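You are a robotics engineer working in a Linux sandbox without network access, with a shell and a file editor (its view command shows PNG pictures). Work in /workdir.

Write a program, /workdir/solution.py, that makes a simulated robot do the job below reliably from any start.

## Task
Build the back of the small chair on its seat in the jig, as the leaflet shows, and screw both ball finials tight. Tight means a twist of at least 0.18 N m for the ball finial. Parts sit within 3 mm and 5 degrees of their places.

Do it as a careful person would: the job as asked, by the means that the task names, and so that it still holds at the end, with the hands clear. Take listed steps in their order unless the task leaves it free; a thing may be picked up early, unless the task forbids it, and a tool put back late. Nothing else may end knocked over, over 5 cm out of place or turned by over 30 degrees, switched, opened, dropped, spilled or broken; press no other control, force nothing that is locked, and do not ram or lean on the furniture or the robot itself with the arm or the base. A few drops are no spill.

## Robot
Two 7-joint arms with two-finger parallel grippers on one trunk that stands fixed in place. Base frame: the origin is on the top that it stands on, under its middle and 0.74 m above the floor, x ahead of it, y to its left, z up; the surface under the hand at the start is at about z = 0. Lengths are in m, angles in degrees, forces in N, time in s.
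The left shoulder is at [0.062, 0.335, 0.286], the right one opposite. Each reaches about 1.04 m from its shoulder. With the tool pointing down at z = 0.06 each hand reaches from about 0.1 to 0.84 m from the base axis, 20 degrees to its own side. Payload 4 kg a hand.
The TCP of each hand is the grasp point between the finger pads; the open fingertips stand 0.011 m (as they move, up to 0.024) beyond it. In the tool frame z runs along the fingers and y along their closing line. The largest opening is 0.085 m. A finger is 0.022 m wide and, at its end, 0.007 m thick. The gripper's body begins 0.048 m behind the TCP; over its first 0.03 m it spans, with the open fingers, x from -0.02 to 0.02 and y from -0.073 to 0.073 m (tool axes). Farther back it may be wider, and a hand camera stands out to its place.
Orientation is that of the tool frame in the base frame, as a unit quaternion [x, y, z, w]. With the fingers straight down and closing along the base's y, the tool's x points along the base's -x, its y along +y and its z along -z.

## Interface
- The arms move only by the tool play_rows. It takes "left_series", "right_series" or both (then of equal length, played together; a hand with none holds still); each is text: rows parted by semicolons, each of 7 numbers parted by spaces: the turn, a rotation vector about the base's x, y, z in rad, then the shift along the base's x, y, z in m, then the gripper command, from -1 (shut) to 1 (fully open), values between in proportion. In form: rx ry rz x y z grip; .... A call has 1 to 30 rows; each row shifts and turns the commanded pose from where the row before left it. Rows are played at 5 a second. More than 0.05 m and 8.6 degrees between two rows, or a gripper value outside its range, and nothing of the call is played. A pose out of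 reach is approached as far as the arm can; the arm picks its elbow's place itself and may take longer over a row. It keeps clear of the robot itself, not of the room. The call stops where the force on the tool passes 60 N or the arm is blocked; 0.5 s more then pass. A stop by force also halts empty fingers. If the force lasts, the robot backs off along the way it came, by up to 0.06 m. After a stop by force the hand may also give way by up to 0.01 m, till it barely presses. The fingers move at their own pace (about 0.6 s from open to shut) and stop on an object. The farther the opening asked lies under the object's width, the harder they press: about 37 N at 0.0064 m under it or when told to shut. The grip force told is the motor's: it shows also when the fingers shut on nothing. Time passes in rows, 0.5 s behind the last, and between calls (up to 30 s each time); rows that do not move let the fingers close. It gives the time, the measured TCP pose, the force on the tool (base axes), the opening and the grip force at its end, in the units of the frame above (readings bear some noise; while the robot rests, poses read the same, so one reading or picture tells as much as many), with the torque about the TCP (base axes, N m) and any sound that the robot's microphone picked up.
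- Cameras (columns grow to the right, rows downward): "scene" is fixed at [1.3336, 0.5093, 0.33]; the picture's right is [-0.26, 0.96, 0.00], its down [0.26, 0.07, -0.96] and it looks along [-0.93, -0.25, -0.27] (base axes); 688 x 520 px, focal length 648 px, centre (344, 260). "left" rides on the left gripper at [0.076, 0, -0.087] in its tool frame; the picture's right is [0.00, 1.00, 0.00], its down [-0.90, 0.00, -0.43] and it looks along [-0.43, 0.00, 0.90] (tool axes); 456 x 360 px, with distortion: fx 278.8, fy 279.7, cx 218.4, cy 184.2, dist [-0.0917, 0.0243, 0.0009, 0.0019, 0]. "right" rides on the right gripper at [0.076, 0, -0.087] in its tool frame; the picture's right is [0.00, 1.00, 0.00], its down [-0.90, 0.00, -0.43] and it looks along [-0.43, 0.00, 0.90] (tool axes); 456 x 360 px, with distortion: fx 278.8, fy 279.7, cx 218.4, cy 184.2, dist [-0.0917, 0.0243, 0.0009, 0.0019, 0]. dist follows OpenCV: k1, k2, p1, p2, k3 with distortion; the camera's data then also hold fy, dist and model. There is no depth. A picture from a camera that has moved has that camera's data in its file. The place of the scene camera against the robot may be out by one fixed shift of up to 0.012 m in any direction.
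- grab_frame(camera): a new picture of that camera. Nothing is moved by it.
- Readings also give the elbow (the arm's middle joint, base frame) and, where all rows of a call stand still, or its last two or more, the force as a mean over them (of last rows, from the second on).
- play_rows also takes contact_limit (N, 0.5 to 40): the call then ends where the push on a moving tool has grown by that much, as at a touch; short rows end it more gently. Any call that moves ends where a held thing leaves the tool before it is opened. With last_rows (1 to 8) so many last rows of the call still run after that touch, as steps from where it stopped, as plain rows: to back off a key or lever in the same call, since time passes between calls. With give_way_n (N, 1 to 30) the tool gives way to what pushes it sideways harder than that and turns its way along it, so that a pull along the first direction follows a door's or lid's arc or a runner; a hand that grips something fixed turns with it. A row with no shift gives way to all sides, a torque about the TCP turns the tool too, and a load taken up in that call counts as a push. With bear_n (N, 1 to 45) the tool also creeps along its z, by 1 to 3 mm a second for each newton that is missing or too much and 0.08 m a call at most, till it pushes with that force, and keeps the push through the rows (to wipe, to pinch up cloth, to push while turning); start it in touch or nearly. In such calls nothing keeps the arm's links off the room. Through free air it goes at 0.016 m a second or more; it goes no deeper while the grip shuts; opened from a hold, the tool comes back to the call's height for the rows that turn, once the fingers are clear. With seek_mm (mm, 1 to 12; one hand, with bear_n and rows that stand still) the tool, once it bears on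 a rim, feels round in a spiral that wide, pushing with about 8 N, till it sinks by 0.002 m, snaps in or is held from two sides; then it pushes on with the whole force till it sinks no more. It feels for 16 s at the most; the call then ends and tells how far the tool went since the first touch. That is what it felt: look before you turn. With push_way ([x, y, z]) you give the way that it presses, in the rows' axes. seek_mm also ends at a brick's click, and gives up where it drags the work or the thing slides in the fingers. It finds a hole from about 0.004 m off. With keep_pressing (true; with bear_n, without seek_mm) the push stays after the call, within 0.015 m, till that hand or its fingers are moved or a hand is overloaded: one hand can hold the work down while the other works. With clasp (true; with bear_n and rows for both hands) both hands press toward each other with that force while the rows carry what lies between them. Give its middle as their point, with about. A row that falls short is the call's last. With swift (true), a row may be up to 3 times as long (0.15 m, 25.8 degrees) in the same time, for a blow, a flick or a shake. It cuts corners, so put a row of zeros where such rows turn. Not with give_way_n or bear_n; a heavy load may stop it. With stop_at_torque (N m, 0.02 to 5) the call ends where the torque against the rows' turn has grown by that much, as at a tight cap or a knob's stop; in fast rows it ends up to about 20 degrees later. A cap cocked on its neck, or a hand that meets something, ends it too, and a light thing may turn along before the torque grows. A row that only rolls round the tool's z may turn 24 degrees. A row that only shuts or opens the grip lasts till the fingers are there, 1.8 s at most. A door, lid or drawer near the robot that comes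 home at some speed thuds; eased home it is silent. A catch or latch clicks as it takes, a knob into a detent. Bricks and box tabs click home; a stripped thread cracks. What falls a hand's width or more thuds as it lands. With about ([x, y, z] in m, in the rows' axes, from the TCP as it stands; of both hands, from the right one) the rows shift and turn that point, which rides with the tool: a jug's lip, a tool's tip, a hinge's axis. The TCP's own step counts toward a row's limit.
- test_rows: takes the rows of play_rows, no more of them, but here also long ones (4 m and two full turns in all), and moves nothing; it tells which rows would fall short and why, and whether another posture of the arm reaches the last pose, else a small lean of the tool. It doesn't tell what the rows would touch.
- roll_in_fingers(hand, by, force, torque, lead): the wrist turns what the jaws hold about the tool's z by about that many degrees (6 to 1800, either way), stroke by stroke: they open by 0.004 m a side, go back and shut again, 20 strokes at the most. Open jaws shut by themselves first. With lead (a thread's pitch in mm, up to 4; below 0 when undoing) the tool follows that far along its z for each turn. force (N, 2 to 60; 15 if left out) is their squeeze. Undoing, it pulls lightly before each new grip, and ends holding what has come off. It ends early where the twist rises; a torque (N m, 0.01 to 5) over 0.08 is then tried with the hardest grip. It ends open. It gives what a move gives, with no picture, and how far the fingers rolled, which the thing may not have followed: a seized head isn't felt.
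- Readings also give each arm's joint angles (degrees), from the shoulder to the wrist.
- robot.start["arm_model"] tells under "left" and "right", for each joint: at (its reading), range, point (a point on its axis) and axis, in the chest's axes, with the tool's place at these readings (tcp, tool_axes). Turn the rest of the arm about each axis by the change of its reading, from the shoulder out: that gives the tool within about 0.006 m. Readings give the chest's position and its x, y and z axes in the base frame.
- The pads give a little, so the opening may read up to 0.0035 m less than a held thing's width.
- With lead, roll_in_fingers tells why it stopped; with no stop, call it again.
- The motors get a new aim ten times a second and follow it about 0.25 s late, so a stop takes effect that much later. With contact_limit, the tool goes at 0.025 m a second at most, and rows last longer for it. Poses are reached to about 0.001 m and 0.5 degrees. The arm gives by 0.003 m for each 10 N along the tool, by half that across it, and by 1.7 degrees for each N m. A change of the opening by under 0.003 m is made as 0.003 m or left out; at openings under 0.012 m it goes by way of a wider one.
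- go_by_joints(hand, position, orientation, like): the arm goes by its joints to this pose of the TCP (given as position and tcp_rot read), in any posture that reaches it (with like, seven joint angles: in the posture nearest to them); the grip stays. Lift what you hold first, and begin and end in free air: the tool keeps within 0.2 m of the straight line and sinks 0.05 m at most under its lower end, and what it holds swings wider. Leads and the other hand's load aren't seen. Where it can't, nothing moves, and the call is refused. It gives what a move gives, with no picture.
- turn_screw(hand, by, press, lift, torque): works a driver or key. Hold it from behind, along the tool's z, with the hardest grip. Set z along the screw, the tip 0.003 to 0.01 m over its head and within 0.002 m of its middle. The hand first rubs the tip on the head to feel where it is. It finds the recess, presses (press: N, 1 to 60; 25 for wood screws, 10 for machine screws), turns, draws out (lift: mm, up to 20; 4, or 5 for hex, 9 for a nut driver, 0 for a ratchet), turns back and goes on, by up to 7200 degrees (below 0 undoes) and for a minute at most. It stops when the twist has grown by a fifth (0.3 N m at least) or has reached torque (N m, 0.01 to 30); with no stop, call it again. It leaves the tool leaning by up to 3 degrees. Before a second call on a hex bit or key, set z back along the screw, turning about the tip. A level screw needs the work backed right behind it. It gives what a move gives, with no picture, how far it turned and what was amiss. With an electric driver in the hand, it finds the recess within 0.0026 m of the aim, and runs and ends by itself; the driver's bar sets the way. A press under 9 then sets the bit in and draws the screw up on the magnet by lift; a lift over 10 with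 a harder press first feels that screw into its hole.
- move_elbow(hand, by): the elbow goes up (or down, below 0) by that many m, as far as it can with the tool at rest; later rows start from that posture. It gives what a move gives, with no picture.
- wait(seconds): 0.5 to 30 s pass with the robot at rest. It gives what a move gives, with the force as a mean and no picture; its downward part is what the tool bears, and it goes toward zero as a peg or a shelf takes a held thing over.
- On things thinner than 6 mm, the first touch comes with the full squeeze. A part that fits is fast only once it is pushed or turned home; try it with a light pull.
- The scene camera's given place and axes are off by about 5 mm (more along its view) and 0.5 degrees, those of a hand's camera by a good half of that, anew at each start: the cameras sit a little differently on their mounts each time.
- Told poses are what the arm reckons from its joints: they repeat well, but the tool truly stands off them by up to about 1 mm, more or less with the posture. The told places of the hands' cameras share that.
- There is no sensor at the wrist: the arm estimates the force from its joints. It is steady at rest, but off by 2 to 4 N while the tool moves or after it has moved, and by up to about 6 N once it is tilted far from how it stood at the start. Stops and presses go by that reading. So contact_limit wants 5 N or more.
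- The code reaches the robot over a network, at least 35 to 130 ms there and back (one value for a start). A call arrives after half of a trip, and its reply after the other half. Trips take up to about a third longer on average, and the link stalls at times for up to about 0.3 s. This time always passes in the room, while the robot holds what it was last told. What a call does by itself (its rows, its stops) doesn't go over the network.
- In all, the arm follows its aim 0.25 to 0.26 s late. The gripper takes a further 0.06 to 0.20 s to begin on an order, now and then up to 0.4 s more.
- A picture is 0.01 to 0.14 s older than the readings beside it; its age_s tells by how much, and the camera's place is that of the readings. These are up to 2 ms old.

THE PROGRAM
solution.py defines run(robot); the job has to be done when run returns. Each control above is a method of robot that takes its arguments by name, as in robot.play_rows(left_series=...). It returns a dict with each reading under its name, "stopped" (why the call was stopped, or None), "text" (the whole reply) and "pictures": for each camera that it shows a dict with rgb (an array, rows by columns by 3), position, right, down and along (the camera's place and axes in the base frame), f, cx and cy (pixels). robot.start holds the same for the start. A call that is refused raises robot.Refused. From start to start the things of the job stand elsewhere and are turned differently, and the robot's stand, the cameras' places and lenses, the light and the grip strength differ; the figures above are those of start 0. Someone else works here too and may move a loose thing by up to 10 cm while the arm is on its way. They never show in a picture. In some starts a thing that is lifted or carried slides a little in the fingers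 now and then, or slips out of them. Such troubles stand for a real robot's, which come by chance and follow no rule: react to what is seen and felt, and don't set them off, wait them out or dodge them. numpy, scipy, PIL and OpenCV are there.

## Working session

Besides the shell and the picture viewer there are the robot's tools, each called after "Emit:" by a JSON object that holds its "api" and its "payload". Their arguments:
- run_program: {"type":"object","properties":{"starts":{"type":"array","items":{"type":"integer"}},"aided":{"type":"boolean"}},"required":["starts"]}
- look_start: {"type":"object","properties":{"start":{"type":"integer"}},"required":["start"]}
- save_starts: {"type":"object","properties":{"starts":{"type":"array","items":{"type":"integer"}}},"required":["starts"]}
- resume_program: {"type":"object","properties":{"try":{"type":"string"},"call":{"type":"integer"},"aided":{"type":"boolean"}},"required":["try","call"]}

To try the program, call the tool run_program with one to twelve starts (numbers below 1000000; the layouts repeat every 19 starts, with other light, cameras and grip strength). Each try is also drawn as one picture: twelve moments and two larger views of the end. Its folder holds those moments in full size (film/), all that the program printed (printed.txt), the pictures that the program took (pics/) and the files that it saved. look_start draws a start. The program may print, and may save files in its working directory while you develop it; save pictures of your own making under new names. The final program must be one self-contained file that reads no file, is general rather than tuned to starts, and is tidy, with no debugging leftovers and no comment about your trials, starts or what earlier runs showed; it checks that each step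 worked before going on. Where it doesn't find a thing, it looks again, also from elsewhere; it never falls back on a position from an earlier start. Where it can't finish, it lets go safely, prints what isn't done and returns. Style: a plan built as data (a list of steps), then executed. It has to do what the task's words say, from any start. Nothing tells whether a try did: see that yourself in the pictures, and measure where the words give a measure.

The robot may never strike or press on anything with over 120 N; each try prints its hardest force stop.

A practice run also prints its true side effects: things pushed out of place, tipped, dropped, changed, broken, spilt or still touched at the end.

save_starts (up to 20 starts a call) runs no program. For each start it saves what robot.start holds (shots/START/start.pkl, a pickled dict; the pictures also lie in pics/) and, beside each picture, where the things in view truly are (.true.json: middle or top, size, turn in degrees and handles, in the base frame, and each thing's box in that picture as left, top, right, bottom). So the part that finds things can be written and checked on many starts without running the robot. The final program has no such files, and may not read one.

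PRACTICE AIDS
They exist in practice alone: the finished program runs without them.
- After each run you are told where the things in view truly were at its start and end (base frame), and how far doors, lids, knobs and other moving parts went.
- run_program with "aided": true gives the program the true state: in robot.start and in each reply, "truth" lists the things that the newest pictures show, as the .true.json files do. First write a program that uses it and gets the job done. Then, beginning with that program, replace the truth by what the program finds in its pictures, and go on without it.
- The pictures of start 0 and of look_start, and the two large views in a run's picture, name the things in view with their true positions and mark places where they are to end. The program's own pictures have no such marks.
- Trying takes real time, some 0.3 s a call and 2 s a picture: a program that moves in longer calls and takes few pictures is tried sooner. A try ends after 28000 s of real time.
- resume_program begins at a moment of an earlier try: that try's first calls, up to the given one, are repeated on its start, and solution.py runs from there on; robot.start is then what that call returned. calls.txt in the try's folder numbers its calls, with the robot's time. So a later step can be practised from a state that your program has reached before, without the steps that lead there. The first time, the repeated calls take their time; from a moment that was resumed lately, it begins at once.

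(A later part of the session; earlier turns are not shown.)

```bash
cd /workdir; sed -n 1,330p src/70_cell.py
```

```text
# ------------------------------------------------------------------------------- the work

# Where a part may be laid down for a new grasp, in mm in the jig's frame.
ON_SEAT = (0, -40, SEAT_TOP)
LAY_BYS = [(290, 0, 0), (290, 100, 0), (380, 0, 0), (0, 260, 0), ON_SEAT]

# Where a part is tried when it misses its hole: in mm across and along the closing line, the likeliest first.
# The second round tries the gaps of the first.
PECKS = [sorted(itertools.product(across, along), key=lambda at: math.hypot(at[0], 1.4 * at[1]))
         for across, along in (((0, 2.5, -2.5, 5, -5), (0, 2.5, -2.5)), ((1.25, -1.25, 3.75, -3.75),) * 2)]
ON_RIM = (0, 5.5)  # where it surely misses
SHALLOW = 0.03  # the holes are no deeper than this; the posts are taller
FINE = 1.5 * MM  # rows this short end a touch before a part slips in the fingers


class Part:
    """A part, at rest or in a hand. local is its pose in the tool frame while it is held."""

    def __init__(self, kind, pose, sure=False):
        self.kind, self.hand, self.local, self.built = kind, None, None, False
        self.misses = 0  # how often in a row it was looked for in vain
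        self.leave(pose, sure)

    @property
    def pose(self):
        return self.hand.pose @ self.local if self.hand else self.rest

    def join(self, hand, local):
        self.hand, self.local, hand.load = hand, local, self

    def leave(self, pose, sure=False):
        """It rests here now; if that isn't sure, it is looked at before it is touched."""
        if self.kind.round and abs(pose[2, 2]) < 0.95:
            pose = frame(np.cross(Z, pose[:3, 2]), pose[:3, 2], pose[:3, 3])
        if self.hand:
            self.hand.load = None
        self.hand, self.rest, self.sure, self.lost_at = None, pose, sure, None

    def lose(self):
        spot = carry(self.pose, self.kind.solid.middle)
        self.leave(self.rest)
        self.lost_at = spot

    def off(self, goal):
        """How far it is from a goal: sideways, upward (at its worse end) and in angle."""
        goal = min(goal @ np.array(self.kind.alike), key=lambda pose: apart(pose, self.pose)[1])
        miss = carry(self.pose, self.kind.ends) - carry(goal, self.kind.ends)
        angle = math.degrees(math.acos(min(self.pose[2, 2], 1))) if self.kind.round else apart(goal, self.pose)[1]
        return np.linalg.norm(miss.mean(0)[:2]), miss[np.argmax(np.abs(miss[:, 2])), 2], angle

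    def sits(self, goal, thread=0.0):
        """Whether it is in its place, or has no more than its thread to go."""
        sideways, upward, angle = self.off(goal)
        return (sideways < (4.5 if thread else 3) * MM and angle < (12 if thread else 5)
                and -4.5 * MM < upward < 2.5 * MM + thread)


class Cell:
    """The robot and what it knows of its table."""

    def __init__(self, robot):
        self.robot, readings = robot, dict(robot.start)
        self.hands = self.left, self.right = [Hand(robot, readings, side) for side in ("left", "right")]
        self.body = [(TABLE, shift()), (MAST, shift()), *((COLUMN, shift(*hand.shoulder[:2])) for hand in self.hands)]
        self.fixtures, self.parts, self.shunned, self.unknown = [], [], [], [(UNKNOWN, shift())]
        self.table = self.jig = self.rack = self.lookout = self.taken = None
        self.wayside = shift(*self.right.shoulder[:2] + (0.34, -0.12), 0.4) @ turn(Z, -20) @ turn(X, 180)

    def things(self, *without):
        return [*self.body, *self.fixtures, *((part.kind.solid, part.pose) for part in self.parts
                                              if part not in without and part.lost_at is None)]

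    def room(self, hand):
        other = self.right if hand is self.left else self.left
        return Room([*self.things(hand.load), *self.unknown, (other.solid, other.pose)])

    def stand(self, hand, part, pose, *extra):
        return Stand(hand, part.kind, pose, [*self.things(part), (ROUND_MAST, shift()), *extra], self.shunned)

    def travel(self, hand, *goals):
        """Bring a hand to the first goal that it can reach. If need be, the right arm makes way."""
        def arrives(doglegs):
            room = self.room(hand)
            return any(hand.go(goal, room, doglegs) for goal in goals)

        if abs(hand.read("joint angles")[2]) > 45 and not hand.load:
            hand.unwind(self.room(hand))
        if arrives(False):
            return
        if hand is self.left and not self.right.load and apart(self.right.pose, self.wayside)[0] > 0.01:
            self.travel(self.right, self.wayside)
            if arrives(False):
                return
        if arrives(True):
            return
        hand.unwind(self.room(hand))
        if not (arrives(False) or arrives(True)):
            raise Setback(f"the {hand.side} hand finds no free way")

    # ------------------------------------------------------------------------ looking

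    def look(self, hand):
        picture = hand.call("grab_frame", camera=hand.side)["pictures"][hand.side]
        return View(picture, hand.mount, hand.pose, [(each.solid, each.pose) for each in self.hands])

    def look_round(self, hand, points, distance, count, sought=None):
        views, whim = [], 0.4 * bool(sought and sought.misses)
        for _ in range(count):
            self.travel(hand, *hand.viewpoints(points, distance, self.room(hand), self.things(sought), views, whim)[:8])
            views.append(self.look(hand))
        return views

    def scan(self):
        """Pictures of all that the left arm reaches: from an outer arc, then straight down from an inner."""
        self.travel(self.right, self.wayside)
        foot = self.left.shoulder * (1, 1, 0)
        eyes = [frame(heading(bearing - 90), 0.18 * heading(bearing) - Z, foot + 0.76 * heading(bearing) + 0.46 * Z)
                for bearing in (-12, 6, 24)]
        eyes += [frame(heading(bearing), -Z, foot + 0.48 * heading(bearing) + 0.54 * Z)
                 for bearing in range(38, -89, -21)]
        views = []
        for eye in eyes:
            self.travel(self.left, eye @ inverse(CAMERA))
            views.append(self.look(self.left))
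        return views

    def survey(self):
        """Find the jig, the rack, the leaflet and the parts, and learn how the cameras sit."""
        self.fixtures, self.parts, self.unknown = [], [], [(UNKNOWN, shift())]
        views = self.scan()
        self.table = find_table(views)
        jig = find_footprint(views, JIG, 0.02, lambda view: view.wood, self.table)
        jig = best_fit(views, JIG, jig @ np.array(half_turns(4)), (10, 10, 0, 0, 0, 3), []).pose
        views += self.look_round(self.left, carry(jig, JIG.corners) + 0.03 * Z, 0.42, 4)
        jig = calibrate(views, jig, (5, 5, 0, 0, 0, 1))
        if jig.quality < 0.55:
            raise Setback("the jig with the seat is not to be seen")
        self.jig = jig.pose
        self.fixtures.append((JIG, self.jig))
        self.find_rack(views)
        leaflet = find_footprint(views, LEAFLET, 0.0, lambda view: view.white, self.table, depth=0.04)
        self.fixtures.append((LEAFLET, fit(views, LEAFLET, leaflet, (10, 10, 0, 0, 0, 2), self.things()).pose))
        points = lattice(self.table.middle, max(self.table.high - self.table.middle), (0.008, 0.016), 4 * MM)
        for kind in (RAIL, CREST, FINIAL, FINIAL):
            found = self.search(views, kind, find_lumps(views, kind, points, self.table, self.things()))
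            self.parts.append(Part(kind, found[0].pose if found else self.jig))
            if not found:
                self.parts[-1].lose()
        self.unknown = []
        self.post_lookout()

    def find_rack(self, views):
        def stocked(rack):
            return sum(merit(fit(views, kind.solid, rack @ pose, (1, 1, 0, 0, 0, 0), reaches=(3,)))
                       for kind, pose in RACK_HOLES)

        rack = find_footprint(views, RACK, 0.024, lambda view: view.white, self.table)
        found = max((fit(views, RACK, rack @ quarter, (10, 10, 0, 0, 0, 3)) for quarter in half_turns(4)),
                    key=lambda each: stocked(each.pose))
        self.parts = [Part(kind, found.pose @ pose, sure=True) for kind, pose in RACK_HOLES]
        found = fit(views, RACK, found.pose, (2, 2, 0, 0, 0, 1), self.things())
        if found.quality < 0.55:
            raise Setback("the rack is not to be seen")
        self.rack = found.pose
        self.fixtures.append((RACK, self.rack))
        for part, (_, pose) in zip(self.parts, RACK_HOLES):
            part.rest = self.rack @ pose

    def post_lookout(self):
        """Find the right hand a place from which it sees the chair's back, and learn how its camera sits."""
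        room, back = Room(self.things()), carry(self.jig, (0, 0.095, 0.17))
        for aside in sorted(range(-60, 61, 10), key=abs):
            sight = unit(self.jig[:3, :3] @ heading(90 + aside) - 0.36 * Z)
            self.lookout = frame(np.cross(Z, sight), sight, back - 0.4 * sight) @ turn(X, -8) @ inverse(CAMERA)
            if self.right.ease(self.lookout) > 18 and self.right.passes(room, [self.lookout], 0.03):
                break
        else:
            raise Setback("the right hand has no place to watch from")
        self.stand_back()
        views = self.look_round(self.right, carry(self.jig, JIG.corners) + 0.03 * Z, 0.36, 2)
        self.travel(self.right, self.lookout)
        views.append(self.look(self.right))
        if calibrate(views, self.jig, [0] * 6).quality < 0.5:
            raise Setback("the right camera does not see the jig")

    def search(self, views, kind, clouds, guesses=()):
        """Fits of a part of this kind to clouds of points and to guessed poses, the best first."""
        found = [best_fit(views, kind.solid, poses, [10] * 6, self.things())
                 for poses in [[guess] for guess in guesses] + [poses_in(kind, cloud) for cloud in clouds]]
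        return sorted((each for each in found if each.quality > 0.53 and merit(each) > 12
                       and plausible(kind, each, self.things())), key=merit, reverse=True)

    def confirm(self, part, goal):
        """Look closely at where a part is thought to be. Tells whether it is there."""
        kind, solid = part.kind, part.kind.solid
        points = carry(part.pose, solid.skin[::len(solid.skin) // 40])
        views = self.look_round(self.left, points, 0.17 + 0.4 * kind.length, 3, part)
        found = best_fit(views, solid, likenesses(kind, part.pose), [6] * 3 + [10] * 3, self.things(part))
        enough = 0.45 if Part(kind, found.pose).sits(goal) else max(0.6 - 0.03 * part.misses, 0.48)
        if not (found.quality > enough and found.count > 0.6 * kind.length / solid.spacing
                and plausible(kind, found, self.things(part))):
            part.misses += 1
            part.lose()
            return False
        part.leave(found.pose, sure=True)
        part.misses = 0
        flat = bedded(kind, part.pose)
        if np.abs(carry(flat, solid.corners) - carry(part.pose, solid.corners)).max() < 4 * MM:
            lying = fit(views, solid, flat, (2, 2, 0, 0, 0, 3), self.things(part), shift(*carry(flat, solid.middle)))
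            if lying.quality > found.quality - 0.15:
                part.leave(lying.pose, sure=True)
        return True

    def sightings(self, part, spot):
        """Views and the clouds in them that may be a lost part: round a spot, about the chair, all over the table."""
        kind, views = part.kind, []
        circle = np.array([heading(bearing) for bearing in range(0, 360, 30)])
        back = carry(self.jig, np.array(box(np.linspace(-120, 120, 4), (60, 130), (50, 120))) * MM)
        for targets, distance in ((spot * (1, 1, 0) + 0.03 * Z + 0.13 * circle, 0.4), (back, 0.33)):
            views += self.look_round(self.left, targets, distance, 4, part)
            points = lattice(targets.mean(0), 0.3, np.arange(0.004, 0.29 if kind.dark else 0.16, 0.004), 4 * MM)
            rods = [] if kind.dark else find_rods(views, kind, targets.mean(0), self.jig, self.things())
            yield views, find_lumps(views, kind, points, self.table, self.things()) + rods
        views = self.scan()
        points = lattice(self.table.middle, max(self.table.high - self.table.middle),
                         np.arange(0.005, 0.06, 0.005), 5 * MM)
        yield views, find_lumps(views, kind, points, self.table, self.things())

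    def locate(self, part, goal):
        """Find a part, where it was or elsewhere."""
        self.travel(self.right, self.wayside)
        if part.lost_at is None and self.confirm(part, goal):
            return
        spot, guesses = part.lost_at, [part.rest, goal]
        for views, clouds in self.sightings(part, spot):
            tried = []
            for found in self.search(views, part.kind, clouds, guesses):
                if len(tried) < 2 and all(Part(part.kind, found.pose).off(pose)[0] > 0.02 for pose in tried):
                    tried.append(found.pose)
                    part.leave(found.pose)
                    with suppress(Setback):
                        if self.confirm(part, goal):
                            return
                    part.lost_at = spot
        part.misses += 1
        raise Setback(f"the {part.kind.name} is nowhere to be seen")

    def watch(self, part):
        """See with both cameras whether a part has slid or swung in the fingers, by more than they may err."""
        tool, kind = part.hand.pose, part.kind
        down = unit(tool[:3, :3] @ (-tool[2, :3] * (1, 0, 1)))
        guesses = [shift(*down * slide * MM) @ part.pose for slide in range(-5, 50, 5)]
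        pose, quality, _ = best_fit([*map(self.look, self.hands)], kind.solid, guesses, (4, 0, 4, 0, 3, 0),
                                    self.things(part), tool @ place(0, 0, 12), (6, 4, 3, 2, 2))
        if kind is FINIAL:  # it hardly shows but in the hand's own camera, which can't tell its distance
            sight = unit(carry(pose, kind.solid.middle) - carry(tool, CAMERA[:3, 3]))
            pose = shift(*sight * (carry(part.pose - pose, kind.solid.middle) @ sight)) @ pose
        moves = carry(pose, kind.ends) - carry(part.pose, kind.ends)
        slide = down * (moves.mean(0) @ down)
        if quality > 0.5 and np.linalg.norm(moves - slide, axis=1).max() > 4 * MM:
            part.local = inverse(tool) @ pose
        elif quality > 0.5 and np.linalg.norm(slide) > 3 * MM:
            part.local = inverse(tool) @ shift(*slide) @ part.pose

    def inspect(self, part, goal, thread=0.0):
        """See where a part is that was left at its goal: at a glance, and closely if there is any doubt."""
        self.travel(self.right, self.lookout)
        guesses = [raised(goal, height * MM) for height in (0, 5, 10)]
        found = best_fit([self.look(self.right), self.look(self.left)], part.kind.solid, guesses,
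                         (0.5, 0.5, 4, 0.5, 0.5, 0.5), self.things(part), reaches=(4, 3, 2, 2))
        if found.quality > 0.48:
            part.leave(found.pose, sure=True)
        if not (part.sure and part.sits(goal, thread)):
            self.locate(part, goal)

    # ----------------------------------------------------------------------- handling

    def withdraw(self, hand):
        """Go straight up till the fingers are free to open, and open them."""
        room = self.room(hand)
        for height in np.arange(0.04, 0.3, 0.02):
            high = hand.lifted(hand.aim, hand.aim[2, 3] + height)
            if room.clear(gripper(OPEN), high, 15 * MM):
                break
        hand.move(high, 0.015)
        hand.jaws(OPEN)

    def shut_on(self, hand, part, hold):
        """Close the fingers on a part. They centre and align it, but for what lies in the pads' plane."""
        miss = inverse(hand.pose) @ hold.pose @ hold.grasp.pose
        hand.jaws(max(hold.grasp.width - 10, 0))  # no farther: the fingertips come forward as they close
        if not -6.5 < hand.width - hold.grasp.width < 4:
            hand.jaws(hold.opening)
            if not part.hand:
                part.lose()
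            raise Setback(f"the fingers did not close on the {part.kind.name} as they should")
        hand.opening = 0
        return shift(miss[0, 3], 0, miss[2, 3]) @ turn(Y * miss[0, 2]) @ inverse(hold.grasp.pose)

    def reach_for(self, hand, part, hold):
        """Bring the open fingers round a part, after a last look that it is still there."""
        hand.jaws(hold.opening)
        self.travel(hand, raised(hold.pose @ hold.grasp.pose, HOVER))
        part.sure = False
        found = fit([self.look(hand)], part.kind.solid, hold.pose, (1, 1, 0.3, 0.3, 0.3, 0.3), self.things(part))
        if found.count > 15 and (found.quality < 0.4 or apart(found.pose, hold.pose)[0] > 3.5 * MM):
            raise Setback(f"the {part.kind.name} is no longer where it was")
        tool = hold.pose @ hold.grasp.pose
        hand.settle(raised(tool, HOVER), 12 * MM * Z)
        hand.feel(raised(hand.aim, tool[2, 3] - hand.pose[2, 3]), 8)
        if hand.pose[2, 3] - tool[2, 3] > 3 * MM:
            raise Setback(f"the fingers met something over the {part.kind.name}")

    def pick(self, hand, part, hold):
        self.reach_for(hand, part, hold)
        part.join(hand, self.shut_on(hand, part, hold))
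        self.taken = hold
        if hold.lead and 0.94 < part.pose[2, 2] < 0.999:  # cocked in a hole, it would lift what it stands in
            foot = shift(*part.pose[:3, 3] + 6 * MM * Z)
            hand.feel(foot @ turn(np.cross(part.pose[:3, 2], Z)) @ inverse(foot) @ hand.aim, 10)
        hand.move(raised(hand.aim, hold.lead + 0.02), 0.008)

    def lower(self, hand, part, hold, aside):
        """Bring a held part down, so far aside of its goal, till it bears. Tells how high it then stands."""
        def height():
            return part.pose[2, 3] - hold.pose[2, 3]

        tool = hold.pose @ inverse(part.local)
        tool[:3, 3] += (aside[0] * np.cross(tool[:3, 1], Z) + aside[1] * tool[:3, 1]) * MM
        over = hand.lifted(tool, tool[2, 3] + hold.lead + min(height() + 4 * MM, HOVER))
```

```bash
cd /workdir; sed -n 331,640p src/70_cell.py; cat src/80_plan.py
```

```text
        hand.move(raised(hand.aim, over[2, 3] - hand.aim[2, 3]), 0.008)
        hand.move(over)
        hand.settle(over, part.local[:3, 3])
        hand.feel(raised(hand.aim, -height() - 0.012), *((9, 0.003) if hold.lead > SHALLOW else (6, FINE)))
        if aside is not ON_RIM and 0 < hold.lead < SHALLOW and height() > 1.5 * MM:
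            if part.kind is POST:  # held so near its foot, it doesn't swing when it drags
                hand.seek()
            elif height() < hold.lead - 1.2 * MM:
                hand.feel(raised(hand.aim, -height() - 2 * MM), 10, FINE)
        if aside is not ON_RIM and hold.lead and height() < -8 * MM:
            raise Setback(f"the {part.kind.name} finds nothing to bear on")
        return height()

    def insert(self, hand, part, hold, pecks):
        """Peck round till a part goes in. Each touch on the rim of a shallow hole tells anew how it is held."""
        if not 0 < hold.lead < SHALLOW:
            return any(self.lower(hand, part, hold, aside) < 5 * MM or not hold.lead for aside in pecks)
        for aside in [ON_RIM, *(pecks[:1] if part.kind is POST else pecks), pecks[0]]:
            height = self.lower(hand, part, hold, aside)
            if aside is not ON_RIM and height < 0.3 * hold.lead:
                return True
            part.local = inverse(hand.pose) @ raised(part.pose, hold.lead - height)
        return False

    def carry_low(self, hand, part, hold):
        """Carry a part low to beside its goal, so that a slip is no long fall.

        What can roll goes behind the jig, away from the table's edge, if there is room.
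        """
        def stop(along, back):
            beside = shift(*self.jig[:3, :3] @ (along, back, 0)) @ hold.pose @ inverse(part.local)
            poses = [raised(beside, foot - there[2]) for foot in np.arange(0.05, min(there[2] + 0.02, 0.14), 0.01)]
            return next((pose for pose in poses if hand.ease(pose) > 0 and hand.passes(
                room, raised([pose] * 6, np.arange(6) * 0.04), 14 * MM, SAG)), None)

        here, there = carry(inverse(self.jig), [part.pose[:3, 3], hold.pose[:3, 3]])
        room, corner = self.room(hand), math.copysign(0.21 + part.kind.size[0] / 4, here[0]) - there[0]
        lanes = [[stop(0, -0.12)]]
        if abs(here[0]) > 0.19 or here[1] > there[1]:
            lanes = [[stop(corner, back), stop(0, back)] for back in [0.09] * part.kind.round + [-0.12]]
        for pose in min(lanes, key=lambda lane: lane[-1] is None):
            if pose is not None:
                hand.go(pose, room)

    def put(self, hand, part, hold, watched=False):
        """Set a held part down, or push it home, and let it go."""
        for pecks in PECKS:
            tool = hold.pose @ inverse(part.local)
            self.travel(hand, hand.lifted(tool, tool[2, 3] + hold.lead + HOVER))
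            if watched:
                self.travel(self.right, self.lookout)
                self.watch(part)
            if self.insert(hand, part, hold, pecks):
                break
        else:
            raise Setback(f"the {part.kind.name} does not go in")
        part.leave(hold.pose)
        hand.jaws(hold.opening)
        self.withdraw(hand)

    def free_holes(self, part):
        """The poses that the rack has free for a part."""
        room = Room([thing for thing in self.things(part) if thing[0] is not RACK])
        return [self.rack @ pose for kind, pose in RACK_HOLES
                if kind is part.kind and room.clear(kind.solid, self.rack @ pose, 2 * MM)]

    def lay_bys(self, part, lying, spot):
        """The poses in which a part, turned like this, lies clear at a spot on the table or the seat."""
        solid, room = part.kind.solid, Room(self.things(part))
        lying = lying @ shift(*-solid.middle)
        lying = raised(lying, -carry(lying, solid.corners)[:, 2].min())
        poses = [self.jig @ place(*spot) @ yaw @ lying for yaw in half_turns(12)]
        return [pose for pose in poses if room.clear(solid, raised(pose, 0.011), 0.01) and (
            np.abs(carry(inverse(self.jig) @ pose, solid.corners)[:, 1]).max() < 0.13 if spot is ON_SEAT
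            else self.table.within(carry(pose, solid.corners), -0.04).all())]

    def detour(self, hand, part, end):
        """This hand's way to a stand from which the left can take a part on: a hole in the rack, or a lay-by."""
        start, lying = self.stand(hand, part, part.pose), laid_flat(part.kind, part.pose)
        holes = [self.stand(self.left, part, pose) for pose in self.free_holes(part)]
        way, least = NO_ROUTE, np.inf
        for poses in itertools.chain([self.free_holes(part)], (self.lay_bys(part, lying, spot) for spot in LAY_BYS)):
            for pose in poses:
                first = route(start, self.stand(hand, part, pose), least)
                if first.take:
                    stop = self.stand(self.left, part, pose)
                    onward = min(route(stop, stand, least - first.cost).cost + extra for stand, extra in
                                 [(end, 0)] + [(hole, 10) for hole in holes if not stop.lead])
                    if first.cost + onward < least:
                        way, least = first, first.cost + onward
            if least < 14:
                break
        return way

    def shoves(self, part):
        """The ways and lengths by which a part may be pushed, those that leave it most in the open first."""
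        solid, things = part.kind.solid, self.things(part)
        room, options = Room(things), []
        foot = carry(part.pose, solid.middle) * (1, 1, 0) + lowest(solid, part.pose) * Z
        bearings = [*azimuth(part.pose[:3, :3] @ part.kind.axis) + np.array([0, 180]),
                    *azimuth(self.jig[:3, 0]) + np.arange(0, 360, 30)]
        for way in map(heading, bearings):
            for run in np.arange(0.01, 0.22, 0.01):
                moved = shift(*way * run + 3 * MM * Z) @ part.pose
                if not (room.clear(solid, moved, 0) and self.table.within(foot[None] + way * run + 0.05 * Z, -0.06)):
                    break
                if round(run / 0.01) % 3 == 0:
                    free = np.mean([room.clear(solid, shift(*reach * heading(bearing) + rise * Z) @ moved, 0)
                                    for bearing in range(0, 360, 45) for reach, rise in ((0.025, 0), (0.05, 0.04))])
                    borne = inside(things, foot[None] + way * run, 3 * MM)[0]
                    options.append((free + 0.3 * borne - 0.7 * run + 0.1 * RANDOM.random(), way, run))
        return [option[1:] for option in sorted(options, key=lambda option: -option[0])]

    def strokes(self, part):
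        """Strokes of the shut left fingers that move a part: pushes from behind it, then drags from its top.

        Each is given by whether it is a drag, the poses at its ends, and how far it shifts the part.
        """
        hand, solid, fist = self.left, part.kind.solid, gripper(0)
        room, alone = Room(self.things(part)), Room([(solid, part.pose)])
        foot = carry(part.pose, solid.middle) * (1, 1, 0) + (lowest(solid, part.pose) + 3 * MM) * Z
        for drag, (way, run), lean, aside, yaw in itertools.product(
                (False, True), self.shoves(part), (0, 30, 55), (0, 5 * MM, -5 * MM), half_turns(4)):
            tool = frame(way, -Z, (0, 0, 0)) @ turn(Y, -lean if drag else lean) @ yaw
            tool[:3, 3] = foot + aside * (4 * way if drag else np.cross(Z, way)) - lowest(fist, tool)
            if hand.ease(tool) < 0 or alone.clear(fist, tool, 0):
                continue
            track = (shift(*(Z if drag else -way) * back) @ tool for back in itertools.count(0, 0.004))
            touch = next(pose for pose in track if alone.clear(fist, pose, 3 * MM))
            end = shift(*way * run) @ touch
            for start in [touch, *itertools.islice(track, 0 if drag else 20)]:
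                if all(each.clear(fist, raised(start, height), MM)
                       for height in np.arange(0, 0.25, 0.02) for each in (room, alone)):
                    path = between(start, end, 0.01)
                    if hand.ease(np.array([raised(start, HOVER), *path])).min() > 0 and all(
                            room.clear(fist, pose, MM) for pose in path):
                        yield drag, start, end, way * run
                    break

    def nudge(self, part):
        """Move a part that no grasp fits toward the open."""
        hand, stroke = self.left, next(self.strokes(part), None)
        if not stroke:
            part.lose()
            raise Setback(f"there is no way to grasp the {part.kind.name}")
        drag, start, end, moved = stroke
        part.sure = False
        hand.jaws(0)
        self.travel(hand, raised(start, HOVER))
        hand.settle(raised(start, HOVER), fingertip(0) * MM * Z)
        if hand.feel(raised(hand.aim, -HOVER - 0.012 * drag), 8) == drag:
            hand.feel(shift(*(end - start)[:3, 3]) @ hand.aim, 15)
            part.leave(shift(*moved) @ part.pose)
            if not drag:
                hand.feel(shift(*(start - hand.aim)[:3, 3] * (1, 1, 0)) @ hand.aim, 12)
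        self.withdraw(hand)

    def roll_over(self, part):
        """Turn a fallen rail by a quarter toward upright: the right hand takes it over and sets it down."""
        kind, (giver, taker) = part.kind, self.hands
        lying = turn(X, 90) if part.pose[2, 2] < -0.7 else shift()
        takes = self.stand(giver, part, part.pose).varied()
        gives = [hold for pose in self.lay_bys(part, lying, ON_SEAT) for hold in self.stand(taker, part, pose).varied()]
        room, spots = Room(self.things(part)), [carry(self.jig, (0, -0.1, z)) for z in (0.17, 0.25)]
        for take, give in sorted(itertools.product(takes, gives), key=lambda pair: pair[0].cost + pair[1].cost):
            first, second = take.grasp, give.grasp
            if abs(first.pose[:3, 2] @ second.pose[:3, 2]) > 0.3 or not all(
                    Room([(gripper(first.width + 30), first.pose @ shift(z=-away))]).clear(
                        gripper(OPEN), second.pose @ shift(z=-back), 8 * MM)
                    for away, back in ((0, 0), (0, 0.03), (0, 0.06), (0.03, 0), (0.06, 0))):
                continue
            for pose in meetings(giver, taker, first, second, spots):
                if room.clear(kind.solid, pose, 0.04) and all(
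                        room.clear(gripper(OPEN), pose @ grasp.pose, 0.02) for grasp in (first, second)):
                    self.hand_over(part, take, pose, give)
                    return True
        return False

    def hand_over(self, part, take, meeting, give):
        giver, taker = self.hands
        self.pick(giver, part, take)
        self.travel(giver, meeting @ take.grasp.pose)
        self.travel(taker, meeting @ give.grasp.pose @ shift(z=-0.07))
        self.watch(part)
        taker.move(part.pose @ give.grasp.pose @ shift(z=-0.045))
        if taker.feel(part.pose @ give.grasp.pose, 8):
            raise Setback(f"the right hand met the {part.kind.name} too early")
        local = self.shut_on(taker, part, give._replace(pose=part.pose, opening=OPEN))
        giver.load = None
        part.join(taker, local)
        self.taken = give
        giver.jaws(min(take.grasp.width + 30, OPEN))
        giver.move(giver.aim @ shift(z=-0.07), 0.015)
        giver.jaws(OPEN)
        self.stand_back()
        self.put(taker, part, give)

    def stand_back(self):
        self.travel(self.left, self.left.home(45))

    @contextmanager
    def trying(self, hold):
        """If what follows fails, other than by a slip, this pose of the tool is shunned from then on."""
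        try:
            yield
        except Setback as setback:
            if not isinstance(setback, Slip):
                self.shunned.append(hold.pose @ hold.grasp.pose)
            raise

    def shift_part(self, hand, part, way, watched=False):
        with self.trying(way.take):
            self.pick(hand, part, way.take)
        with self.trying(way.give):
            if watched:
                self.carry_low(hand, part, way.give)
            self.put(hand, part, way.give, watched)

    def bring(self, part, goal):
        """Take a part to its goal, or, where no grasp serves at both ends, a step nearer."""
        start = self.stand(self.left, part, part.pose, (self.right.solid, self.right.pose))
        end = self.stand(self.left, part, goal, (self.right.solid, self.lookout))
        way = route(start, end)
        if way.take:
            self.shift_part(self.left, part, way, watched=True)
            return True
        self.travel(self.right, self.wayside)
        if part.kind.axis[0] and part.pose[2, 2] < 0.7 and self.roll_over(part):
            return False
        for hand in self.hands:
            way = self.detour(hand, part, end)
            if way.take:
                if hand is self.right:
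                    self.stand_back()
                self.shift_part(hand, part, way)
                return False
        self.nudge(part)
        return False

    def set_in(self, part, goal, thread=0.0):
        """Get a part to sit at its goal, or by its thread's length over it."""
        for _ in range(6):
            if not part.sure:
                self.locate(part, goal)
            if part.sits(goal, thread):
                return
            if self.bring(part, raised(goal, thread)):
                self.inspect(part, goal, thread)
        raise Setback(f"the {part.kind.name} does not come to sit in its place")

    # -------------------------------------------------------------------------- steps

    def next_part(self, kind, goal):
        """The loose part of this kind that is to be found again, or else the nearest."""
        return min((part for part in self.parts if part.kind is kind and not part.built),
                   key=lambda part: (part.lost_at is None, apart(part.pose, goal)[0]))

    def build(self, kind, spot):
        goal = self.jig @ place(*spot)
        part = self.next_part(kind, goal)
        self.set_in(part, goal)
        part.leave(goal, sure=True)
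        part.built = True

    def screw_on(self, kind, spot, thread):
        goal, hand = self.jig @ place(*spot), self.left
        part = self.next_part(kind, goal)
        self.set_in(part, goal, thread * MM)
        hold = next(self.stand(hand, part, raised(goal, np.clip(part.off(goal)[1], 0, thread * MM))).ranked(), None)
        if not hold:
            raise Setback(f"the {kind.name} is out of reach")
        with self.trying(hold):
            self.reach_for(hand, part, hold)
            tight = hand.screw()
            hand.jaws(hold.opening)
            self.withdraw(hand)
            self.inspect(part, goal)
            if not (tight and part.sits(goal)):
                raise Setback(f"the {kind.name} is not tight")
        part.leave(goal, sure=True)
        part.built = True

    def check(self):
        """Look the whole back over once more."""
        self.travel(self.right, self.wayside)
        views = self.look_round(self.left, np.vstack([carry(part.pose, part.kind.ends) for part in self.parts]), 0.38, 3)
        for part in self.parts:
            found = fit(views, part.kind.solid, part.pose, (1, 1, 3, 1, 1, 1), self.things(part))
            if found.quality < 0.42 or not Part(part.kind, found.pose).sits(part.pose):
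                raise Setback(f"a {part.kind.name} is not seen in its place")

    def let_go(self):
        """Empty the hands safely: what they hold goes back to where it came from, or down till it touches."""
        for hand in self.hands:
            part = hand.load
            try:
                if part:
                    self.put(hand, part, self.taken)
            except (Setback, self.robot.Refused):
                if hand.load:
                    part.lose()
                    hand.feel(raised(hand.aim, -0.3), 8)
                    hand.jaws(round(hand.width) + 10)
            if hand.opening < OPEN:
                self.withdraw(hand)


# ------------------------------------------------------------------------------- the plan

Step = namedtuple("Step", "title action arguments")

# A part's spot is that of its foot in the jig's frame; for a finial, its thread's length follows. All in mm.
PLAN = [
    Step("find the jig and the parts", Cell.survey, ()),
    Step("first post", Cell.build, (POST, (125, 95, 19))),
    Step("second post", Cell.build, (POST, (-125, 95, 19))),
    Step("lower rail", Cell.build, (RAIL, (0, 95, 71))),
    Step("first spindle", Cell.build, (SPINDLE, (88, 95, 79))),
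    Step("second spindle", Cell.build, (SPINDLE, (52, 95, 79))),
    Step("third spindle", Cell.build, (SPINDLE, (-52, 95, 79))),
    Step("fourth spindle", Cell.build, (SPINDLE, (-88, 95, 79))),
    Step("splat", Cell.build, (SPLAT, (0, 95, 79))),
    Step("crest rail", Cell.build, (CREST, (0, 95, 212))),
    Step("first finial", Cell.screw_on, (FINIAL, (125, 95, 242), 6)),
    Step("second finial", Cell.screw_on, (FINIAL, (-125, 95, 242), 6)),
    Step("look the back over", Cell.check, ()),
]
ATTEMPTS = 12


def carry_out(cell, step):
    for _ in range(ATTEMPTS):
        try:
            cell.let_go()
            step.action(cell, *step.arguments)
            print(f"done: {step.title}")
            return True
        except (Setback, cell.robot.Refused) as setback:
            print(f"{step.title}: {setback}")
    return False


def run(robot):
    cell = Cell(robot)
    left_over = list(itertools.dropwhile(lambda step: carry_out(cell, step), PLAN))
    if left_over:
        print("not done:", ", ".join(step.title for step in left_over))
    try:
        cell.let_go()
        cell.travel(cell.right, cell.wayside)
    except (Setback, robot.Refused) as setback:
        print(f"clearing the hands: {setback}")
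```

```bash
cd /workdir; cat src/50_find.py src/60_grasp.py
```

```text
# -------------------------------------------------------------------------------- finding

def lattice(middle, half, heights, cell):
    steps = np.arange(-half, half, cell)
    return np.stack(np.meshgrid(middle[0] + steps, middle[1] + steps, heights, indexing="ij"), -1)


def votes(views, rate, points):
    """How the views rate the pixels of these points, summed. A hand has no vote."""
    total = np.zeros(points.shape[:-1], np.float32)
    for view in views:
        pixels, inside = view.project(points)
        columns, rows = np.round(pixels[inside]).astype(int).T
        total[inside] += (rate(view) * ~view.mask(view.hands, 3))[rows, columns]
    return total


def find_table(views):
    """The space over the table, which is the hull of the largest blue patch."""
    views[0].mount.cast = np.percentile([view.warmth for view in views], 10) + 0.185
    views[0].mount.dusk = np.median(np.concatenate([view.light[view.blue] for view in views])) + 0.15
    points = lattice(np.mean([view.pose[:3, 3] for view in views], axis=0), 1.0, [0.0], 0.01)[:, :, 0]
    blue = votes(views, lambda view: 1.5 * view.blue - 0.5, points) > 0
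    labels, _ = ndimage.label(ndimage.binary_closing(blue, iterations=2))
    patch = points[labels == 1 + np.argmax(np.bincount(labels.ravel(), minlength=2)[1:])] / MM
    if len(patch) < 100:
        raise Setback("the table is not in view")
    return Solid([np.vstack([patch - 50 * Z, patch + 300 * Z])], spacing=1000)


def find_footprint(views, solid, height, shows, table, depth=np.inf):
    """The pose at which a solid's footprint, up to this depth behind its front, stands out best from the table."""
    cell, half = 5 * MM, solid.high[:2]
    points = lattice(table.middle, max(table.high - table.middle), [height], cell)[:, :, 0]
    seen = np.clip(votes(views, lambda view: 1.0 * shows(view) - view.blue, points), -1, 1)
    seen *= table.within(points.reshape(-1, 3), 0).reshape(seen.shape)
    around = lattice((0, 0), cell * round(np.hypot(*half) / cell + 6), [0.0], cell)[:, :, 0]
    best = (-np.inf, None)
    for yaw in range(0, 360, 2):
        local = carry(turn(Z, -yaw), around)[..., :2]
        beyond = np.where(local[..., 1] + half[1] < depth, (np.abs(local) - half).max(-1), np.inf)
        core, rim = (beyond < 0) & (beyond > -0.04), (beyond > 0) & (beyond < 0.02)
        match = cv2.filter2D(seen, -1, core / core.sum() - rim / rim.sum(), borderType=cv2.BORDER_CONSTANT)
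        x, y, _ = points[np.unravel_index(np.argmax(match), match.shape)]
        best = max(best, (match.max(), shift(x, y) @ turn(Z, yaw)), key=lambda option: option[0])
    return best[1]


def find_lumps(views, kind, points, table, things):
    """Clouds of the points at which the views agree on unknown wood of this kind's colour, the largest first."""
    def shows(view):
        return view.dark_wood if kind.dark else view.wood & ~view.dark_wood

    alike = [(solid, pose) for solid, pose in things if solid is LEAFLET or solid in (DARK if kind.dark else LIGHT)]
    rating = votes(views, lambda view: shows(view) & ~view.mask(alike, 3), points)
    filled = rating > 1.2
    spots, rating = points[filled], rating[filled]
    for view in views:
        rating -= 1.5 * votes([view], lambda _: ~shows(view), spots) * ~covered(view.pose[:3, 3], spots, things)
    filled[filled] = (rating > 1.2) & table.within(spots, -5 * MM) & ~inside(things, spots, 0)
    labels, count = ndimage.label(ndimage.binary_dilation(filled))
    lumps = [points[filled & (labels == label)] for label in range(1, count + 1)]
    return sorted((lump for lump in lumps if len(lump) > 8), key=len, reverse=True)[:8]


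def ridge_rating(view, kind, jig, things):
    """A function that tells for rods, given by their ends, how well they stand out from what is beside them.

    A round rod shows warmer than flat wood does. Of a rail, the shaded side that faces the camera shows.
    """
    square = bool(kind.axis[0])
    tint = -0.12 * view.light if square else view.warmth - 0.5 * view.redness + 0.1 * view.light
    tint, wood = cv2.GaussianBlur(tint, (0, 0), 1.2), view.wood | square & ~view.blue
    known = (view.mask([thing for thing in things if thing[0] in LIGHT and thing[0] is not JIG], 2)
             | view.mask([(JIG, jig)], 2) & ~view.mask([(SEAT_FACE, jig)], -2))
    weight = np.where(known, 0.55, 1) * ~view.mask([*view.hands, *(each for each in things if each[0] is LEAFLET)], 2)
    weight[[0, -1]] = weight[:, [0, -1]] = 0

    def pixels(rods):
        line = np.linspace(*view.project(rods)[0].swapaxes(0, 1), 17)[1::2]
        return tuple(np.clip(np.round(line).astype(int), 0, (view.width - 1, view.height - 1)).T[::-1])

    def rate(rods):
        way, sight = unit(rods[:, 1] - rods[:, 0]), unit(view.pose[:3, 3] - rods.mean(1))
        aside = np.cross(way, sight)
        offsets = [0 * aside, 0.76 * unit(aside), -0.76 * unit(aside)]
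        if square:
            near = unit(np.cross(way, Z))
            near *= np.sign((near * sight).sum(1, keepdims=True))
            offsets = [0.5 * near, 0 * near + 0.5 * Z, 0.9 * near - 0.5 * Z]
        on, left, right = (pixels(rods + kind.thickness * offset[:, None]) for offset in offsets)
        ridge = np.where(wood[on], np.clip((tint[on] - np.maximum(tint[left], tint[right])) / 0.04, -0.6, 1), -2)
        return (ridge * weight[on]).mean(1) * np.linalg.norm(aside, axis=1)

    return rate


def find_rods(views, kind, spot, jig, things):
    """The ends of a long light part that lies or leans near a spot, even on wood: the best of many draws."""
    ratings = [ridge_rating(view, kind, jig, things) for view in views]
    floors = RANDOM.choice([0, 12, 24, SEAT_TOP, SEAT_TOP, 80, 91], (800000, 1)) * MM
    feet = (spot + RANDOM.uniform(-0.27, 0.27, (len(floors), 3))) * (1, 1, 0) + floors * Z
    feet = feet[inside(things, feet, 2 * MM)] + kind.thickness / 2 * Z
    ways = RANDOM.normal(size=feet.shape)
    ways[:, 2] = np.abs(ways[:, 2]) * RANDOM.choice([0, 0.2, 0.7, 3], len(ways))
    for kept, jitter in ((6000, 5 * MM), (2000, 4 * MM), (500, 2.5 * MM), (100, 1.5 * MM), (10, 0)):
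        rods = np.stack([feet, feet + kind.length * unit(ways)], 1)
        for share in (0.1, 0.5, 0.9):
            rods = rods[~inside(things, (1 - share, share) @ rods, 0)]
        rods = rods[np.argsort(-sum(rate(rods) for rate in ratings))]
        distinct = np.unique(np.round(rods.mean(1) / (0.04 - 6 * jitter)), axis=0, return_index=True)[1]
        rods = rods[np.sort(distinct)[:kept]]
        feet, tops = np.repeat(rods, 120000 // kept, axis=0).swapaxes(0, 1)
        ways = tops - feet + 2 * jitter * RANDOM.normal(size=feet.shape)
        slide = 3 * unit(ways) * RANDOM.normal(size=(len(feet), 1))
        feet = feet + jitter * (RANDOM.normal(size=feet.shape) + slide) * (1, 1, 0)
    return list(rods)


def plausible(kind, found, things):
    """Whether a fit leaves the part's middle outside of all that is known."""
    core = carry(found.pose, np.linspace(*kind.ends, 11)[3:8])
    return not inside(things, core, -MM).any()


def likenesses(kind, pose):
    """The poses that take up much the same room: rolled about the long axis, slid along it, or end for end."""
    middle = shift(*kind.solid.middle)
    rolls = [0] if kind.round else range(0, 360, 90) if kind.axis[0] else range(0, 360 // len(kind.alike), 45)
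    slides, flips = [0] if kind.dark else [0, -11, 11], [0] if kind.axis[0] else [0, 180]
    return [pose @ middle @ place(*slide * kind.axis) @ turn(X, flip) @ turn(kind.axis, roll) @ inverse(middle)
            for slide, flip, roll in itertools.product(slides, flips, rolls)]


def poses_in(kind, lump):
    """The poses in which a part of this kind might make up a lump."""
    middle = lump.mean(0)
    along = np.linalg.svd(lump - middle, full_matrices=False)[2][0]
    low, high = np.percentile((lump - middle) @ along, (0.5, 99.5))
    spare = kind.length - (high - low)
    if not -0.11 < spare < 0.6 * kind.length:
        return []
    if kind is FINIAL:
        lines = [(middle, direction) for direction in (Z, *map(heading, range(0, 180, 30)))]
    else:
        slides = (0, -spare / 2, spare / 2) if abs(spare) > 0.015 else (0,)
        lines = [(middle + along * ((low + high) / 2 + slide), along) for slide in slides]
    poses = []
    for centre, direction in lines:
        level = np.cross(Z + 0.01 * X, direction)
        pose = frame(direction, np.cross(direction, level), centre) if kind.axis[0] else frame(level, direction, centre)
        poses += likenesses(kind, pose @ shift(*-kind.solid.middle))
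    return poses


def bedded(kind, pose):
    """The nearest pose in which a part lies on the table or the seat: flat on a side, if it nearly does."""
    sides = kind.beds @ pose[:3, :3].T
    tip = np.cross(sides[np.argmin(sides[:, 2])], -Z)
    middle = shift(*carry(pose, kind.solid.middle))
    flat = middle @ turn(tip * (np.linalg.norm(tip) < 0.06)) @ inverse(middle) @ pose
    lowest = carry(flat, kind.solid.corners)[:, 2].min()
    return raised(flat, min(-lowest, SEAT_TOP * MM - lowest, key=abs))


def merit(found):
    return found.count * (found.quality - 0.45)


def best_fit(views, solid, guesses, slack, others, about=None, reaches=(9, 6, 4, 3, 2, 2)):
    return max((fit(views, solid, guess, slack, others, about, reaches) for guess in guesses),
               key=merit, default=Fit(None, 0.0, 0))


# --------------------------------------------------------------------------------- grasps

HOVER = 0.045  # how far over its grasp a hand stops for a last look

# Where on the pads a part is taken (in mm aside of their middle and behind their tips), and the cost of that.
PAD_SPOTS = [(0, 12, 0), (0, 7, 0.4), (-4, 8, 0.5), (4, 8, 0.5), (0, 4, 1), (-7, 4, 1.5), (7, 4, 1.5),
             (0, 2.5, 1.5), (-9.3, 1.9, 2.5), (9.3, 1.9, 2.5)]

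Grasp = namedtuple("Grasp", "pose width cost")  # the tool's pose in the part's frame
Hold = namedtuple("Hold", "cost grasp pose opening lead")  # a grasp as it is used on a part at this pose


@lru_cache(maxsize=None)
def grasps(kind):
    found = []
    for grip, side, tilt in itertools.product(kind.grips, (1, -1), range(0, 360, 15)):
        along = carry(turn(grip.across, tilt), X if grip.across[2] else Z)
        pose = frame(np.cross(side * grip.across, along), along, np.multiply(grip.point, MM))
        found += [Grasp(pose @ place(-x, 0, bite - fingertip(grip.width)), round(grip.width), grip.cost + cost)
                  for x, bite, cost in PAD_SPOTS]
    return found


@lru_cache(maxsize=None)
def closes(kind, index):
    """Whether the pads alone touch the part in this grasp."""
    grasp = grasps(kind)[index]
    return Room([(kind.solid, shift())]).clear(gripper(grasp.width + 3), grasp.pose, 0)


def free_above(room, tool, width, opening):
    """Whether a hand with this opening stays clear on its way down to a grasp of this width."""
    shut = tool @ place(0, 0, fingertip(width) - fingertip(opening))
    return all(room.clear(gripper(opening), pose, 1.4 * MM) for pose in
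               [shut] + [raised(tool, height) for height in (0.012, 0.025, 0.05, 0.08, 0.12, 0.16, 0.2)])


class Stand:
    """The ways in which a hand, coming straight down, can hold a part at this pose.

    lead tells how far the part has to be lifted from there to be out of its hole, or off its posts.
    Poses of the tool near the shunned ones cost more.
    """

    def __init__(self, hand, kind, pose, things, shunned):
        self.others, self.room = Room(things), Room([*things, (kind.solid, pose)])
        lead = next((mm for mm in range(250) if self.others.clear(kind.solid, raised(pose, mm * MM), -0.3 * MM)), 0)
        self.kind, self.lead = kind, lead * MM * (lead > 2)
        self.poses = pose @ np.array(kind.alike)
        self.tools = self.poses[:, None] @ np.array([grasp.pose for grasp in grasps(kind)])
        tilt = np.degrees(np.arccos(np.clip(-self.tools[..., 2, 2], -1, 1)))
        lean = np.degrees(np.arcsin(np.clip(np.abs(self.tools[..., 2, 1]), 0, 1)))
        fair = (tilt < 62) & (lean < 25)
        ease = np.minimum(*(hand.ease(raised(self.tools[fair], height)) for height in (0, self.lead + HOVER)))
        self.costs = np.full(tilt.shape, np.inf)
        self.costs[fair] = np.where(ease > 0, np.clip(1 - ease / 25, 0, 1), np.inf)
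        self.costs += (tilt / 30) ** 2 + (lean / 8) ** 2 + [grasp.cost / 2 for grasp in grasps(kind)]
        if kind is POST and self.lead:  # only its square block keeps it from rolling out of line with its hole
            self.costs[:, [grasp.width < 20 for grasp in grasps(kind)]] = np.inf
        for tool in shunned:
            self.costs += 5 * ((np.linalg.norm(self.tools[..., :3, 3] - tool[:3, 3], axis=-1) < 0.02)
                               & ((self.tools[..., :3, :3] * tool[:3, :3]).sum((-1, -2)) > 2.8))
        self.holds = {}

    def use(self, which, index):
        """The hold that a grasp gives on the part in one of its like turns, or None."""
        if (which, index) not in self.holds:
            grasp, tool, hold = grasps(self.kind)[index], self.tools[which, index], None
            wide, narrow = min(grasp.width + 22, OPEN), grasp.width + 9
            if (closes(self.kind, index) and free_above(self.room, tool, grasp.width, narrow)
                    and free_above(self.others, tool, grasp.width, max(grasp.width - 8, 0))):
                roomy = free_above(self.room, tool, grasp.width, wide)
                ample = roomy and self.room.clear(gripper(wide), raised(tool, 6 * MM), 6 * MM)
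                hold = Hold(self.costs[which, index] + 2 - roomy - ample, grasp, self.poses[which],
                            wide if roomy else narrow, self.lead)
            self.holds[which, index] = hold
        return self.holds[which, index]

    def hold(self, index, before=None):
        """The best use of a grasp here, or None. Turning the part from its pose before costs a little."""
        turning = np.zeros(len(self.poses))
        if before is not None:
            turning = (3 - (self.poses[:, :3, :3] * before[:3, :3]).sum((1, 2))) / 3
        bounds, best = self.costs[:, index] + turning, None
        for which in np.argsort(bounds):
            if bounds[which] >= (best.cost if best else np.inf):
                break
            hold = self.use(which, index)
            if hold and (not best or hold.cost + turning[which] < best.cost):
                best = hold._replace(cost=hold.cost + turning[which])
        return best

    def ranked(self):
        """The holds that can be had here, the likeliest first."""
        bounds = self.costs.min(0)
        return filter(None, map(self.hold, np.argsort(bounds)[:np.isfinite(bounds).sum()]))

    def varied(self):
        """The likeliest hold for each place along a rail and each turn of the tool."""
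        holds = {}
        for hold in itertools.islice(self.ranked(), 250):
            holds.setdefault((round(hold.grasp.pose[0, 3] / 0.035), *hold.grasp.pose[:3, 1:3].round().flat), hold)
        return [*holds.values()]


Route = namedtuple("Route", "cost take give")
NO_ROUTE = Route(np.inf, None, None)


def route(start, goal, limit=np.inf):
    """The best grasp that serves at both stands, if it costs less than limit."""
    bounds, best = start.costs.min(0) + goal.costs.min(0), NO_ROUTE
    for index in np.argsort(bounds):
        if bounds[index] >= min(best.cost, limit):
            break
        take = start.hold(index)
        give = take and goal.hold(index, take.pose)
        if give and take.cost + give.cost < min(best.cost, limit):
            best = Route(take.cost + give.cost, take, give)
    return best


def lowest(solid, pose):
    """The middle of the lowest face, edge or corner of a solid."""
    corners = carry(pose, solid.corners)
    return corners[corners[:, 2] < corners[:, 2].min() + 0.5 * MM].mean(0)


def laid_flat(kind, pose):
    """The turn in which a part lies on the long side that is lowest now."""
    sides = [sign * axis for axis in np.eye(3) for sign in (1, -1) if not axis @ kind.axis]
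    up = max(sides, key=lambda side: pose[2, :3] @ side)
    return inverse(frame(kind.axis, up, (0, 0, 0)))


def meetings(giver, taker, first, second, spots):
    """Poses of a part at which both hands hold it in these grasps from above, the easiest first."""
    slant = inverse(frame(X + Y, -(first.pose[:3, 2] + second.pose[:3, 2]), (0, 0, 0)))
    poses = np.array([shift(*spot) @ yaw @ slant for spot in spots for yaw in half_turns(24)])
    ease = np.min([hand.ease(poses @ grasp.pose @ shift(z=-back)) for back in (0, 0.07)
                   for hand, grasp in ((giver, first), (taker, second))], axis=0)
    return poses[np.argsort(-ease)[:np.count_nonzero(ease > 5)]]
```

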